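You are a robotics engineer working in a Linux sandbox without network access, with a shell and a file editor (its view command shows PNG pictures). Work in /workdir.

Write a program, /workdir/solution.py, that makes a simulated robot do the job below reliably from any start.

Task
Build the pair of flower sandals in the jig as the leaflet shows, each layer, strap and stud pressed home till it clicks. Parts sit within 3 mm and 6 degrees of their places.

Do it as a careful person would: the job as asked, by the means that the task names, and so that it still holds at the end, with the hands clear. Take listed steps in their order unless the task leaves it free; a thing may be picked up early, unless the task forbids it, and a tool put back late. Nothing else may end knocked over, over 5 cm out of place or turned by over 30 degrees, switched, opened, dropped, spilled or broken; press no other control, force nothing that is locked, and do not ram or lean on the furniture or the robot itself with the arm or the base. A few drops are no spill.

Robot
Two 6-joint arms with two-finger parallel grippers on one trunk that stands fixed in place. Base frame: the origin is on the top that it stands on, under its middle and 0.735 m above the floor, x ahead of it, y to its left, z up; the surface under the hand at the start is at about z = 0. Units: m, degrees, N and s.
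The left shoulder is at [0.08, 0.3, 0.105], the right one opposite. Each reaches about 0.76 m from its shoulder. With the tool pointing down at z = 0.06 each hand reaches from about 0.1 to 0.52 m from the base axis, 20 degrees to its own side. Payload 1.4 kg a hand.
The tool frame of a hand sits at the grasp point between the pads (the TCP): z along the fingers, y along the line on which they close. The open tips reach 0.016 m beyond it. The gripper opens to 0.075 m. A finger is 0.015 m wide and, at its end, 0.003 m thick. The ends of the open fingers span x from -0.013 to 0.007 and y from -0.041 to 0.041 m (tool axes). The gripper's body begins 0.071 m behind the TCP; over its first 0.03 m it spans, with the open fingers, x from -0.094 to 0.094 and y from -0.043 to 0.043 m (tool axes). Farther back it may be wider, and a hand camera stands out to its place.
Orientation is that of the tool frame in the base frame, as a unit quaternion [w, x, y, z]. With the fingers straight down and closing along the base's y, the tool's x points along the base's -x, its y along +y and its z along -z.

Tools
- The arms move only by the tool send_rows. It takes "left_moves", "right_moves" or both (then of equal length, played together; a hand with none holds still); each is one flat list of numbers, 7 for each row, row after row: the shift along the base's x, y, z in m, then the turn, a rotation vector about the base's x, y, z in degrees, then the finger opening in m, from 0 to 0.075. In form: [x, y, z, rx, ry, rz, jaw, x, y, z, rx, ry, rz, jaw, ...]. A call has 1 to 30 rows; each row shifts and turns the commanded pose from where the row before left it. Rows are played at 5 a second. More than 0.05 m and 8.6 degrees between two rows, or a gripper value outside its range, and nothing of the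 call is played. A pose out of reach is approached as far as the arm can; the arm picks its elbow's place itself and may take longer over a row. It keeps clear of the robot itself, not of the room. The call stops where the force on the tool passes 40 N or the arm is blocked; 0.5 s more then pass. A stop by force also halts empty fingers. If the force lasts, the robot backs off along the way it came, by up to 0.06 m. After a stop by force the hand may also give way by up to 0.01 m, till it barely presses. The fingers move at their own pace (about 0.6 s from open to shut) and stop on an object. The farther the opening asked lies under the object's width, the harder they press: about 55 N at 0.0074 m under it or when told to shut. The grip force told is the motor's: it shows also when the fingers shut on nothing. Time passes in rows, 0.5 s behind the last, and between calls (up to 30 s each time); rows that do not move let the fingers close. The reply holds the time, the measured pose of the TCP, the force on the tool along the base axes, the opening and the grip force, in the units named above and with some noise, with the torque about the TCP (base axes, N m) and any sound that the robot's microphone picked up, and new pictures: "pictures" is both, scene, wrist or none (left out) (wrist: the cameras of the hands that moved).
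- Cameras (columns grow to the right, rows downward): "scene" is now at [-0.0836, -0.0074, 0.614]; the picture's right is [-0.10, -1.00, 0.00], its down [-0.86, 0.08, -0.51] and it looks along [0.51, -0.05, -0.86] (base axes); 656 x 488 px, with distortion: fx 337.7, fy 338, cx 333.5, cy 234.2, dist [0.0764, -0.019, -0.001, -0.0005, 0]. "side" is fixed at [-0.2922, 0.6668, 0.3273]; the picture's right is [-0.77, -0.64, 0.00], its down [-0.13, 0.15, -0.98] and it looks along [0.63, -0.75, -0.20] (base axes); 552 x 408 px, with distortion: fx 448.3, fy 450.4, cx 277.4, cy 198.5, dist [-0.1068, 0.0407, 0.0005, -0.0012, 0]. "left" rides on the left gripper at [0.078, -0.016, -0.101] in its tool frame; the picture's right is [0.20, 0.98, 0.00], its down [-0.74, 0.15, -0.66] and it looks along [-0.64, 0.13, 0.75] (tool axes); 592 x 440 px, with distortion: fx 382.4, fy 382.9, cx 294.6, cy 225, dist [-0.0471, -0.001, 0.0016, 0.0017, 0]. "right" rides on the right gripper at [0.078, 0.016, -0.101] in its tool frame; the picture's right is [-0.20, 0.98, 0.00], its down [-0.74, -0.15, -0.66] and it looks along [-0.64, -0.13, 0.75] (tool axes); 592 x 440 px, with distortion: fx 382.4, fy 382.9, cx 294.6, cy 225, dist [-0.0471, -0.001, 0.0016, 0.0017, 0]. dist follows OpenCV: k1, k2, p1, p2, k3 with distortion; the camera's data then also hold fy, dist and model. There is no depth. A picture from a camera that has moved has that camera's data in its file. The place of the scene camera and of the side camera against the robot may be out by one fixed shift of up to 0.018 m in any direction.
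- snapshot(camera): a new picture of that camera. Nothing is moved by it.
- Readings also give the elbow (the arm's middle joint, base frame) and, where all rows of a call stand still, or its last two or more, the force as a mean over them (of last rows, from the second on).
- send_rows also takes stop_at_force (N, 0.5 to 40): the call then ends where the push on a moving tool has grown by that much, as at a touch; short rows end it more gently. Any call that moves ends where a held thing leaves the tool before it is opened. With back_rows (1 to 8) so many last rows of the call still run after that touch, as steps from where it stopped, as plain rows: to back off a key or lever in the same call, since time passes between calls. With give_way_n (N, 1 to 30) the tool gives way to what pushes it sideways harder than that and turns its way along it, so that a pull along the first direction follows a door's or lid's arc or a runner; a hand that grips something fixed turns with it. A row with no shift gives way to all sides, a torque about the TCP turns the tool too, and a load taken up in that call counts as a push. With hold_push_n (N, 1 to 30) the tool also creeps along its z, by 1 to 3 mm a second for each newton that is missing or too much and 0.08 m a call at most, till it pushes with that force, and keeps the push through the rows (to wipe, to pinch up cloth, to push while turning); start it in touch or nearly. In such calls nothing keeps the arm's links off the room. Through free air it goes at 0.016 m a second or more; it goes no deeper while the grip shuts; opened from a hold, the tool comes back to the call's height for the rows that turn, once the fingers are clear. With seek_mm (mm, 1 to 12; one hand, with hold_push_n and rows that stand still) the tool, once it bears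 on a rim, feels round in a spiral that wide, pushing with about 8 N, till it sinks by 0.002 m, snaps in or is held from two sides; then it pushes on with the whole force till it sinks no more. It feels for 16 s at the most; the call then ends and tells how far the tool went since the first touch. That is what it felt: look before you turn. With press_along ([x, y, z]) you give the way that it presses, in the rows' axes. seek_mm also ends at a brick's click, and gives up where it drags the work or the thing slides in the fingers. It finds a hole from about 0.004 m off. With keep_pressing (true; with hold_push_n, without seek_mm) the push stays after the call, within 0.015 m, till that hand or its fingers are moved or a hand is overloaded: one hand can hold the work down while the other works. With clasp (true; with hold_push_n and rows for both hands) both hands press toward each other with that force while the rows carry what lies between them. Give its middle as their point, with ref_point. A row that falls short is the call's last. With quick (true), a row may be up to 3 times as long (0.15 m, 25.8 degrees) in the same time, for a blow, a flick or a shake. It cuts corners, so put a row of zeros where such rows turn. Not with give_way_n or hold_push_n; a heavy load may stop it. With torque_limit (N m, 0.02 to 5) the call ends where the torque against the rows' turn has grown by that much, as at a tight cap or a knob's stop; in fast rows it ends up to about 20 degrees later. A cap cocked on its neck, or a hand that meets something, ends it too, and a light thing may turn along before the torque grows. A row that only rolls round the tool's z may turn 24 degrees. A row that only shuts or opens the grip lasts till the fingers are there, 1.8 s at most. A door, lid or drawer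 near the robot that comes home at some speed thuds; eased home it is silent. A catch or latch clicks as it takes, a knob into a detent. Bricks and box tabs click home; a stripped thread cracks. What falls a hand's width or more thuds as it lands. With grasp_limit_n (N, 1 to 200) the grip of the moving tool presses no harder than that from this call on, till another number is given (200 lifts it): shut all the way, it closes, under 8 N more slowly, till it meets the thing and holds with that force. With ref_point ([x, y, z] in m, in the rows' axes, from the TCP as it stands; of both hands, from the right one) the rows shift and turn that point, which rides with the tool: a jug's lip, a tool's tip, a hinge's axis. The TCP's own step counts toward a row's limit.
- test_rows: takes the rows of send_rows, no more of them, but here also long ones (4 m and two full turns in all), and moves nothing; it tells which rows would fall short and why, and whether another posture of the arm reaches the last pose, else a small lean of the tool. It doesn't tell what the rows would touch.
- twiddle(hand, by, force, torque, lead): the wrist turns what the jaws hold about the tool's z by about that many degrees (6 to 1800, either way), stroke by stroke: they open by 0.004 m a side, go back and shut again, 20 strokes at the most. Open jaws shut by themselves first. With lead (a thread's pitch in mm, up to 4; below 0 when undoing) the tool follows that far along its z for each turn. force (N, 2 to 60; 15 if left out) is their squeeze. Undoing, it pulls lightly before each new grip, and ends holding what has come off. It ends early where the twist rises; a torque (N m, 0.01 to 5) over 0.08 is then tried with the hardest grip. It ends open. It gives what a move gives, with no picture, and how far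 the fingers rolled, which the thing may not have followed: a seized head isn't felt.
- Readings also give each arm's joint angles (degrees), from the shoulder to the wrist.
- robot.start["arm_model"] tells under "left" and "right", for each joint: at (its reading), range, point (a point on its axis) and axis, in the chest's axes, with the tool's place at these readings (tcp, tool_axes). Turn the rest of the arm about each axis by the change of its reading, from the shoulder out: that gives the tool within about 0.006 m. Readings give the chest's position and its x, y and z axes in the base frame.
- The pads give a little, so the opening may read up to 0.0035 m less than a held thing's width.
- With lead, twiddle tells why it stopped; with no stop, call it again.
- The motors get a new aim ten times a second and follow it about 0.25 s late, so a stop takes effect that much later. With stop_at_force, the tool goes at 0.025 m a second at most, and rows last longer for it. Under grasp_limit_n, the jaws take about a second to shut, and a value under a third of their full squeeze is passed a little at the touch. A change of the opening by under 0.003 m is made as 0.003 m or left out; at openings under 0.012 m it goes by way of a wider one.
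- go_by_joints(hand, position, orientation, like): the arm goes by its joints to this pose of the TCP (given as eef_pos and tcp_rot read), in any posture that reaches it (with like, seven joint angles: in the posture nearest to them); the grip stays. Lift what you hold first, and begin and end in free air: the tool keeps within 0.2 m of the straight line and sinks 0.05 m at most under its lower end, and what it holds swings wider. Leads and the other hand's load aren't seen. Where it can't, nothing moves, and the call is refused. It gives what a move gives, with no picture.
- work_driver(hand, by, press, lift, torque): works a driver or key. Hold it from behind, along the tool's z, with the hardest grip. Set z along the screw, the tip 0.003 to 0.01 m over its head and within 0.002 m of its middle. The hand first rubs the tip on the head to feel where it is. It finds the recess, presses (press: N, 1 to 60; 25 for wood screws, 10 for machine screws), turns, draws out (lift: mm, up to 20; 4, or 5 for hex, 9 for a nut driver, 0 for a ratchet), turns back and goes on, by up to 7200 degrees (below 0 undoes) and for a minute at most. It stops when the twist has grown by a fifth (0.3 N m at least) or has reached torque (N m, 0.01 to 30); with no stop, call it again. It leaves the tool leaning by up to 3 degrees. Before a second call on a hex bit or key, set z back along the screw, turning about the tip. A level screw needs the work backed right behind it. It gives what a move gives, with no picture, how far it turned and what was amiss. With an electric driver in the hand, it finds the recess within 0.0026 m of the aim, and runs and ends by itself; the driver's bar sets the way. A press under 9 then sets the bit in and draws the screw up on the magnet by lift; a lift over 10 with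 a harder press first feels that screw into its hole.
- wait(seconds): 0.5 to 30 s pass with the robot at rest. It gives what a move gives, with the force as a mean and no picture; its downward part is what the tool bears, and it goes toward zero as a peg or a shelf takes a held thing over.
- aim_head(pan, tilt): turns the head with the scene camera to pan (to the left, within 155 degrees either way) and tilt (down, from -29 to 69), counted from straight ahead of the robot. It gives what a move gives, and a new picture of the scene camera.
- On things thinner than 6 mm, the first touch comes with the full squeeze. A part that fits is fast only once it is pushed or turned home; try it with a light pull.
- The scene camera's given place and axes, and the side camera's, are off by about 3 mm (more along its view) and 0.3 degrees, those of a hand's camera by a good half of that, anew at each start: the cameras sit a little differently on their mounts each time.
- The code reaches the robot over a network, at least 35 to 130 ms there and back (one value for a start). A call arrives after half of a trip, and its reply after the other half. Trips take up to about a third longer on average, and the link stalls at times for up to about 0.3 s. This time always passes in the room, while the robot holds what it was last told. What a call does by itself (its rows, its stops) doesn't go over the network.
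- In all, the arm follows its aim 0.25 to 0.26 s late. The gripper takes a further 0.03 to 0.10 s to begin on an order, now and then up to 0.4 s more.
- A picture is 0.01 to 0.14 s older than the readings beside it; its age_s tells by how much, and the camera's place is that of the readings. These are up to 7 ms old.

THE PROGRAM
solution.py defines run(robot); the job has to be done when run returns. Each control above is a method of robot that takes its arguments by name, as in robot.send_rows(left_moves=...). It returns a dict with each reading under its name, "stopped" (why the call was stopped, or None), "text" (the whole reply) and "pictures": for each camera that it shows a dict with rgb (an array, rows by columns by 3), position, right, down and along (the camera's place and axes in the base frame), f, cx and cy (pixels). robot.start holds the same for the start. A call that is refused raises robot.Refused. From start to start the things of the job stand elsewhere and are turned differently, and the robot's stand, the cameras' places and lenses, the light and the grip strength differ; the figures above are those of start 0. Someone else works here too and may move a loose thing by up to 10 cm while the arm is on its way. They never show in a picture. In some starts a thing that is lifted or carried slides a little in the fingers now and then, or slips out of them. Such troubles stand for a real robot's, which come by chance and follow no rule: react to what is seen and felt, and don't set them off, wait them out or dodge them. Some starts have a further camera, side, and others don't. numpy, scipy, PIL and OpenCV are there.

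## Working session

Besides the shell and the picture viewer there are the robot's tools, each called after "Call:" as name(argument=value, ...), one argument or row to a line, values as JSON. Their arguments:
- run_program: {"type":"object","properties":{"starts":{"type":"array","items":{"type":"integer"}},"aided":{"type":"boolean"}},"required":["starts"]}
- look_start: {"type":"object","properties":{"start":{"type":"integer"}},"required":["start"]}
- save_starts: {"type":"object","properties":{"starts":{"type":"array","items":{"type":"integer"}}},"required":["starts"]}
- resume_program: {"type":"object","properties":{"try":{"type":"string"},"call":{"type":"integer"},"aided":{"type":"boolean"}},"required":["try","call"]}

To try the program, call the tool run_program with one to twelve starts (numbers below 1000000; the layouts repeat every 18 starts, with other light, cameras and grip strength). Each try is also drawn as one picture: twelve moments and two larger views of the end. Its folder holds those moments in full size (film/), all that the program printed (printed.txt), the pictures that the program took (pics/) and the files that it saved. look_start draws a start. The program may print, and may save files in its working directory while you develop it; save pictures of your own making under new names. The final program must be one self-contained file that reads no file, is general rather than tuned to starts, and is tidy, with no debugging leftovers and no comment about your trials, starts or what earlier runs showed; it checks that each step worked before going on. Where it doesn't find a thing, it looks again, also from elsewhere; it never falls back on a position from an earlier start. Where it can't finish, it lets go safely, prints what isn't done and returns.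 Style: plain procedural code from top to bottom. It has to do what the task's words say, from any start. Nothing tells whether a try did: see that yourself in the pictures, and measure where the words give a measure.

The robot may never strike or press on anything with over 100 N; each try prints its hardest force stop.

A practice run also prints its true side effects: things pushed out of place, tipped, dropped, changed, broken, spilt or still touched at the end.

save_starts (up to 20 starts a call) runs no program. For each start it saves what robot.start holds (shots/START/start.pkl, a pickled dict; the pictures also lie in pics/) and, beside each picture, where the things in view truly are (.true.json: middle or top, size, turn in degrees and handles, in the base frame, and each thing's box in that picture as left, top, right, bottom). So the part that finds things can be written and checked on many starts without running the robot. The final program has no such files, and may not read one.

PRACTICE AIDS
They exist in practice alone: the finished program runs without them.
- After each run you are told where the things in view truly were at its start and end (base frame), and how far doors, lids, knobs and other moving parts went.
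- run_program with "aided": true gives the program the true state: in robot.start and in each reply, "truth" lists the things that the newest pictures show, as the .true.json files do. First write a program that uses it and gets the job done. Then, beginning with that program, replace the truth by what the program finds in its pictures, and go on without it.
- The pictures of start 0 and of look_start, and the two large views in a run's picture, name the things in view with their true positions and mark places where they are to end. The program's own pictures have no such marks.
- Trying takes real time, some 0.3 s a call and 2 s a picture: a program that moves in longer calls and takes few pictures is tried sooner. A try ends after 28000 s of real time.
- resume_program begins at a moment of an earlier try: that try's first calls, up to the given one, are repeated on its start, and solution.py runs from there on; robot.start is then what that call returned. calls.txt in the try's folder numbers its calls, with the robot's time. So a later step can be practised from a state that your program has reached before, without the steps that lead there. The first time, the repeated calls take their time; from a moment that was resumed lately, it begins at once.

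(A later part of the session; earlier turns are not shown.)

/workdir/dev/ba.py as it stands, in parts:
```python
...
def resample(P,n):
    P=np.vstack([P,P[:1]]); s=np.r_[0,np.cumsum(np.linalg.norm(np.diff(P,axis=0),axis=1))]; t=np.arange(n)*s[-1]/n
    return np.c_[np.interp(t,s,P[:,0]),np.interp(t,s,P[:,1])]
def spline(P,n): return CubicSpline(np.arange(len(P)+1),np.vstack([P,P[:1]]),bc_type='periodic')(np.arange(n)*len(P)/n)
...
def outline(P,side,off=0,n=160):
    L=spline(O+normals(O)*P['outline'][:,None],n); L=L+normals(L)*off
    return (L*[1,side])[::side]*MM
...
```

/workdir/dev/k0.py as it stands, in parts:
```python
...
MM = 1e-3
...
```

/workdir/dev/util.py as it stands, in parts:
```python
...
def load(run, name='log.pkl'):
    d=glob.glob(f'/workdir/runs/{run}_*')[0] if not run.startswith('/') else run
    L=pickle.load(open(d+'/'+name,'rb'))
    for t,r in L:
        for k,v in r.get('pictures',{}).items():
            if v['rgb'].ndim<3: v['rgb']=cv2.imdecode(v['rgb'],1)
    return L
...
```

View /workdir/view/a.png

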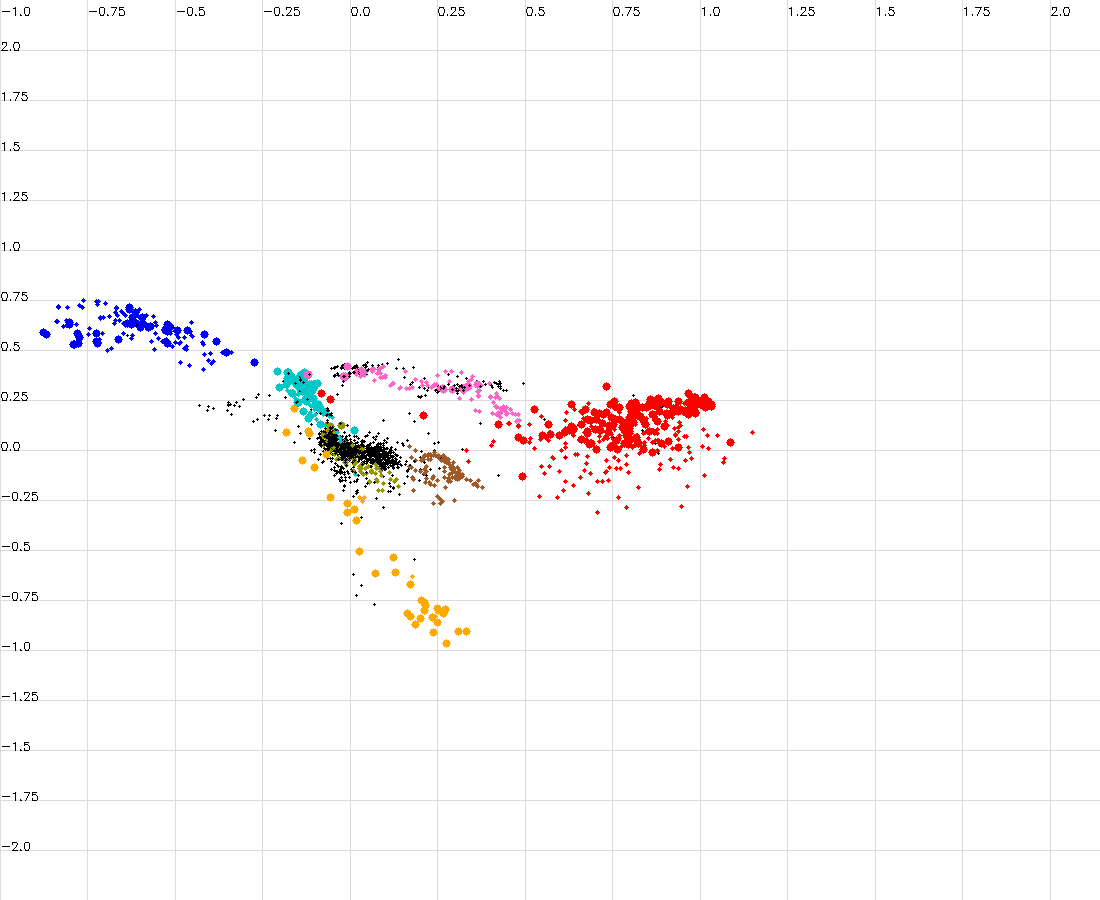

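```bash
cd /workdir/dev; python - <<'E'
from ba import *
objs,P=pickle.load(open('ba.pkl','rb'))[1:]
L=resample(outline(P,1,0,2000)/MM,44)
print(', '.join('(%.1f, %.1f)'%tuple(p) for p in L))
from scipy.spatial import cKDTree
print(cKDTree(outline(P,1,0,8000)/MM).query(spline(np.round(L,1),400))[0].max())
E
cat fitfinger.py | head -60
```

```text
(-75.0, 0.3), (-73.6, -7.8), (-69.0, -14.6), (-62.2, -19.4), (-54.6, -22.4), (-46.5, -24.2), (-38.3, -24.9), (-30.0, -24.3), (-21.9, -22.8), (-13.7, -21.5), (-5.5, -22.5), (2.3, -25.1), (9.9, -28.3), (17.7, -31.1), (25.8, -32.8), (34.1, -33.1), (42.3, -32.4), (50.5, -31.2), (58.5, -29.2), (66.0, -25.8), (72.2, -20.3), (75.4, -12.8), (75.9, -4.6), (73.9, 3.4), (69.3, 10.3), (63.3, 16.0), (56.8, 21.0), (49.8, 25.5), (42.5, 29.4), (34.8, 32.3), (26.7, 33.8), (18.4, 33.4), (10.3, 32.1), (2.2, 30.2), (-5.9, 28.6), (-14.1, 27.5), (-22.4, 27.3), (-30.6, 27.3), (-38.9, 26.7), (-47.1, 25.5), (-55.1, 23.4), (-62.7, 20.2), (-69.4, 15.4), (-73.7, 8.4)
0.07823778056869335
from mesh import *
np.set_printoptions(precision=1,suppress=True,linewidth=200)
L=load('004'); views=[(r,c,p,c) for r,c,p in shots(L,'finger') if r[c+'_grip_width']>0.01]*3
for s in range(18):
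    st=pickle.load(open(f'/workdir/shots/{s}/start.pkl','rb'))
    if s: views+=[(st,h,st['pictures'][h],h+str(s)) for h in ('left','right')]
# rings: z, x_near, x_far, y_in, y_out_near, y_out_far
th0=np.array([[-58,11,-60,4,25,20],[-28,8,-42,1.7,13,8],[-4,7,-21,0.5,5,4],[8,7,-10.7,0,3.5,2.5],[15.5,6.8,-3.6,0,2.5,2]],float)
def finger(th,s,w):
    rings=[]
    for z,xn,xf,yi,yn,yf in th.reshape(-1,6)*MM:
        loop=polygon([[xf,yi],[xn,yi],[xn,yn],[xf,yf]],[2,2,2,2]); loop[:,1]=(loop[:,1]+w/2)*s
        rings.append(ring(loop[::s],z))
    return loft(rings,along=10,skip=(0,)),rings
def model(th,w): return np.vstack([finger(th,s,w)[0] for s in (1,-1)])
def mount(r,h,p): return inv(pose(quat_R(r[h+'_tcp_rot']),r[h+'_eef_pos']))@cam_T(p)
NOM={h:pose(np.array([[.2028*s,-.7387,-.6428],[.9792,.153*s,.1331*s],[0,-.6565,.7544]]),[.078,-.016*s,-.101]) for h,s in (('left',1),('right',-1))}
for h in NOM:
    u,_,v=np.linalg.svd(NOM[h][:3,:3]); NOM[h][:3,:3]=u@v
keys=sorted({v[3] for v in views}); off={k:np.zeros(3) for k in keys}
th=th0.ravel().copy(); n=len(th)
for it,Lr in enumerate([14,12,10,8,6,5,4,3,3,3,2,2]):
    H=np.zeros((n+3*len(keys),)*2); b=np.zeros(len(H)); res=[]; ims=[]
    for r,h,p,k in views:
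        w=r[h+'_grip_width']; E=model(th,w); M=NOM[h].copy(); M[:3,3]+=off[k]
        idx,sil=facing(E,M[:3,3]); idx=idx[sil]
        X,u,nn=image_edges(p,inv(M),E[idx])
        m=np.zeros((440,592),np.uint8)
        for s in (1,-1):
            R=finger(th,s,w)[1]
            for a,c in zip(R,R[1:]): cv2.fillConvexPoly(m,cv2.convexHull(np.round(project(p,app(inv(M),np.vstack([a,c])))).astype(np.int32)),1)
        q=np.clip(np.round(u+3*nn).astype(int),0,[591,439])
        ok=(u[:,1]<320)&(u[:,0]>5)&(u[:,0]<585)&(m[q[:,1],q[:,0]]==0)
        idx,X,u,nn=idx[ok],X[ok],u[ok],nn[ok]
        d,g=find_edges(p,u,nn,Lr)
        wt=(g>0.15)/(1+(d/(0.3*Lr))**2)
        Jx=proj_jac(p,X,nn)@M[:3,:3].T
        J=np.zeros((len(d),len(H)))
        for j in range(n):
            t2=th.copy(); t2[j]+=0.1; J[:,j]=((model(t2,w)[idx,:3]-E[idx,:3])*Jx).sum(1)/0.1
        c=n+3*keys.index(k); J[:,c:c+3]=-Jx*MM
        H+=J.T@(J*wt[:,None]); b+=J.T@(wt*d); res+=list(d[g>.15])
        if it==11:
            im=cv2.resize(p['rgb'],None,fx=1.5,fy=1.5); draw(im,u,(0,255,0),1.5); ims.append(im[180:,:])
    pri=np.r_[np.full(n,1/3.**2),np.full(3*len(keys),1/1.**2)]; pri[24]=100
    x=np.r_[th-th0.ravel(),np.concatenate([off[k] for k in keys])/MM]
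    dx=np.linalg.solve(H+np.diag(pri)*3,b-pri*x*3)
    th+=dx[:n]
    for i,k in enumerate(keys): off[k]+=dx[n+3*i:n+3*i+3]*MM
    print(it,np.median(np.abs(res)))
print(th.reshape(-1,6)); O=np.array([off[k] for k in keys])*1000
for h in ('left','right'):
    o=np.array([off[k] for k in keys if k.startswith(h)])*1000; print(h,o.mean(0),o.std(0),off[h]*1000)
g=np.array([mount(r,h,p)[:3,3]-NOM[h][:3,3] for r,h,p,k in views[30:]])*1000; print(g[::2].mean(0),g[1::2].mean(0),g[::2].std(0))
montage([ims[i] for i in (1,3,7,40)],2,'a')
```

```bash
cd /workdir; ls; ls dev; cat dev/k0.py; cat dev/x0.py
```

```text
dev
pics
runs
shots
solution.py
start0
view
armfit.py
ba.pkl
ba.py
ba1.py
ba2.py
ba3.py
ba4.py
ba5.py
ba6.py
ba7.py
ba_1.pkl
ba_2.pkl
ba_3.pkl
ba_4.pkl
base.py
e1.py
e2.py
e3.py
e5.py
e6.py
fitfinger.py
jigs.pkl
k0.py
kin.py
m1.py
m2.py
mesh.py
outline0.npy
outline1.npy
t.py
util.py
vis0.py
x0.py
import pickle
import cv2
import numpy as np
from scipy.spatial.transform import Rotation

MM = 1e-3
HANDS = {'left': 1, 'right': -1}
S = {}

def unit(v): return v / np.maximum(np.linalg.norm(v, axis=-1, keepdims=True), 1e-12)
def shift(x=0.0, y=0.0, z=0.0):
    x, y, z = np.broadcast_arrays(x, y, z)
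    T = np.tile(np.eye(4), x.shape + (1, 1))
    T[..., :3, 3] = np.stack([x, y, z], -1)
    return T
def turn(axis, degrees):
    a = np.radians(degrees)
    i, j = {'x': (1, 2), 'y': (2, 0), 'z': (0, 1)}[axis]
    T = np.tile(np.eye(4), np.shape(a) + (1, 1))
    T[..., i, i] = T[..., j, j] = np.cos(a)
    T[..., j, i], T[..., i, j] = np.sin(a), -np.sin(a)
    return T
def twist(x):
    T = shift(*x[:3])
    T[:3, :3] = cv2.Rodrigues(np.array(x[3:], float))[0]
    return T
def untwist(T): return np.r_[T[:3, 3], Rotation.from_matrix(T[:3, :3]).as_rotvec()]
inv = np.linalg.inv
def carry(T, X): return X @ np.swapaxes(T[..., :3, :3], -1, -2) + T[..., None, :3, 3]
DOWN = turn('y', 180)
SHOULDER, UPPER, FORE, WRIST, TOOL = (0.02, 0.1052), 0.264, (-0.06, 0.245), 0.074, (0.044, 0.1663)
LOW, HIGH = np.array([-140, -88, 2, -88, -88, -118]), np.array([140, 118, 175, 88, 88, 118])
def links(h, q):
    base = shift(0.06, 0.3 * HANDS[h]) @ turn('z', q[..., 0])
    upper = base @ shift(SHOULDER[0], 0, SHOULDER[1]) @ turn('y', q[..., 1])
    fore = upper @ shift(z=UPPER) @ turn('y', q[..., 2])
    wrist = fore @ shift(FORE[0], 0, FORE[1]) @ turn('y', q[..., 3])
    hand = wrist @ shift(z=WRIST) @ turn('x', q[..., 4])
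    return upper, fore, wrist, hand, hand @ turn('z', q[..., 5]) @ shift(TOOL[0], 0, TOOL[1])
def angles(h, T):
    x, z = T[..., :3, 0], T[..., :3, 2]
    w = T[..., :3, 3] - TOOL[0] * x - TOOL[1] * z - [0.06, 0.3 * HANDS[h], 0]
    pan = np.arctan2(w[..., 1], w[..., 0])
    c, s = np.cos(pan), np.sin(pan)
    pitch = np.arctan2(z[..., 0] * c + z[..., 1] * s, z[..., 2]) % (2 * np.pi)
    swing = np.arcsin(np.clip(z[..., 0] * s - z[..., 1] * c, -1, 1))
    e = np.stack([np.cos(pitch) * c, np.cos(pitch) * s, -np.sin(pitch)], -1)
    roll = np.arctan2((x * np.cross(z, e)).sum(-1), (x * e).sum(-1))
    u = np.hypot(w[..., 0], w[..., 1]) - WRIST * np.sin(pitch) - SHOULDER[0]
    v = w[..., 2] - WRIST * np.cos(pitch) - SHOULDER[1]
    length, lean = np.hypot(*FORE), np.arctan2(*FORE)
    reach = (u * u + v * v - UPPER ** 2 - length ** 2) / (2 * UPPER * length)
    bend = np.arccos(np.clip(reach, -1, 1))
    lift = np.arctan2(u, v) - np.arctan2(length * np.sin(bend), UPPER + length * np.cos(bend))
    q = np.degrees(np.stack([pan, lift, bend - lean, pitch - lift - bend + lean, swing, roll], -1))
    return q, np.minimum(np.minimum(q - LOW, HIGH - q).min(-1), np.degrees(bend) - 12)
def true_pose(h, q, c=None):
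    c = S['cal'][h] if c is None else c
    _, _, wrist, hand, tool = links(h, q)
    mass = carry(tool, np.array([[-0.044, 0, -0.09]]))[..., 0, :]
    q = q + c[:6]
    q[..., 3] += c[6] * 10 * np.cross(mass - wrist[..., :3, 3], wrist[..., :3, 1])[..., 2]
    q[..., 4] += c[7] * 10 * np.cross(mass - hand[..., :3, 3], hand[..., :3, 0])[..., 2]
    foot = shift(0.06, 0.3 * HANDS[h])
    return foot @ shift(*c[8:11] * MM) @ turn('x', c[11]) @ turn('y', c[12]) @ inv(foot) @ links(h, q)[4]
def aim(h, T):
    A = T
    for _ in range(3):
        A = A @ inv(true_pose(h, angles(h, A)[0])) @ T
    return A
def read_pose(h):
    w, x, y, z = S['now'][h + '_tcp_rot']
    T = shift(*S['now'][h + '_eef_pos'])
    T[:3, :3] = Rotation.from_quat([x, y, z, w]).as_matrix()
    return T
def tool(h): return true_pose(h, angles(h, read_pose(h))[0])
LOG=[]
CAL0={'left':np.array([-0.63, 0.99, -0.37, -1.9, -2.72, 0.87, 0.53, 0.6, -8.35, -3.5, 0.93, -0.09, -0.9]),'right':np.array([0.62, 0.99, 0.21, 4.31, 1.92, -2.54, 0.69, 0.4, 21.07, 3.16, -3.0, 0.44, -1.02])}
np.set_printoptions(precision=1,suppress=True,linewidth=200)
def init(robot):
    S.update(robot=robot,now=dict(robot.start),cal=CAL0,jaw={h:0.075 for h in HANDS}); LOG.append(('start',robot.start))
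def keep(tag,r):
    S['now'].update(r); LOG.append((tag,dict(S['now'],pictures=r.get('pictures',{}),text=r.get('text')))); return r
def save():
    out=[]
    for t,r in LOG:
        r=dict(r); r['pictures']={k:dict(v,rgb=cv2.imencode('.png',v['rgb'])[1]) for k,v in r['pictures'].items()}; out.append((t,r))
    pickle.dump(out,open('log.pkl','wb'))
def extra(r): return [l for l in r['text'].split('\n') if not l.startswith(('left_','right_','chest','head','clock','left joints','right joints','truth'))]
def send(h,rows,tag='move',**kw):
    while rows:
        part,rows=rows[:30],rows[30:]
        r=keep(tag,S['robot'].send_rows(**{h+'_moves':[float(x) for row in part for x in list(row)+[S['jaw'][h]]]},**kw))
        if extra(r): print('   ',len(LOG)-1,tag,extra(r))
        if r['stopped']: break
    return r
def between(A,B,step=.03):
    d=B[:3,3]-A[:3,3]; rv=np.degrees(untwist(B@inv(A))[3:]); n=max(1,int(np.ceil(max(np.linalg.norm(d)/step,np.linalg.norm(rv)/7))))
    return [np.r_[d,rv]/n]*n
Z=[np.zeros(6)]
def go(h,T,tol=1.0,step=.03,tries=3,**kw):
    for i in range(tries):
        r=send(h,between(read_pose(h),aim(h,T),step)+Z,**kw); e=untwist(inv(T)@tool(h))
        if r['stopped'] or np.linalg.norm(e*[1000,1000,1000,80,80,80])<tol: break
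    return e*[1000,1000,1000,57.3,57.3,57.3]
def travel(h,T):
    q0=angles(h,read_pose(h))[0]; q1,m=angles(h,aim(h,T))
    if m<0: print('out of reach',q1)
    n=int(np.abs(q1-q0).max()/6)+1; W=links(h,np.linspace(q0,q1,n+1))[4]
    send(h,[r for A,B in zip(W,W[1:]) for r in between(A,B,.045)]+Z)
def jaw(h,w,**kw):
    S['jaw'][h]=w; return send(h,Z*3,'jaw',**kw)
def snap(c,tag): return keep(tag,S['robot'].snapshot(camera=c))
def state(h,msg): print(msg,'p',tool(h)[:3,3]*1000,'F',S['now'][h+'_ft_force'],'w',S['now'][h+'_grip_width'],S['now'][h+'_finger_force'])
def truth(name,near=None):
    ts=[t for t in S['now']['truth'] if name in t['name']]
    if near is not None: ts.sort(key=lambda t:np.hypot(t['centre'][0]-near[0],t['centre'][1]-near[1]))
    return ts[0]
def tpose(t): return shift(t['centre'][0],t['centre'][1],t['foot_top_z'][0])@turn('z',t['yaw'])
def show(name,near=None):
    t=truth(name,near); print('  truth',t['name'],t['centre'],t['yaw'],t['tilt'],t['foot_top_z'])
JIG=shift(.3049,-.0403,0)@turn('z',.07)
UP=lambda z:shift(z=z)

def put(h,name,T,G,goal,w,grip=40,forces=(4,8,14,20,25),near=None,hover=.012):
    print('==',name)
    jaw(h,w); A=T@G; B=A.copy(); B[2,3]=.10; travel(h,B); go(h,UP(.04)@A); snap(h,'pre '+name); print(go(h,A)); snap(h,'at '+name)
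    jaw(h,0,grasp_limit_n=grip); state(h,'shut'); go(h,UP(.04)@A,tries=1); snap(h,'held '+name); show(name,A[:2,3]); go(h,B,tries=1)
    A=goal@G; B=A.copy(); B[2,3]=max(.12,A[2,3]+.04); travel(h,B); go(h,UP(.025)@A); snap(h,'over '+name); print(go(h,UP(hover)@A,tol=.6)); snap(h,'over '+name); show(name,A[:2,3])
    print('goal z',A[2,3]*1000)
    send(h,[np.array([0,0,-.002,0,0,0])]*int(hover*500+4),stop_at_force=6); state(h,'touch')
    for f in forces:
        send(h,Z*8,hold_push_n=f); state(h,'push %d'%f)
    snap(h,'pressed '+name); show(name,A[:2,3]); jaw(h,w); go(h,UP(.05)@tool(h),tries=1); snap(h,'after '+name); show(name,A[:2,3])
```

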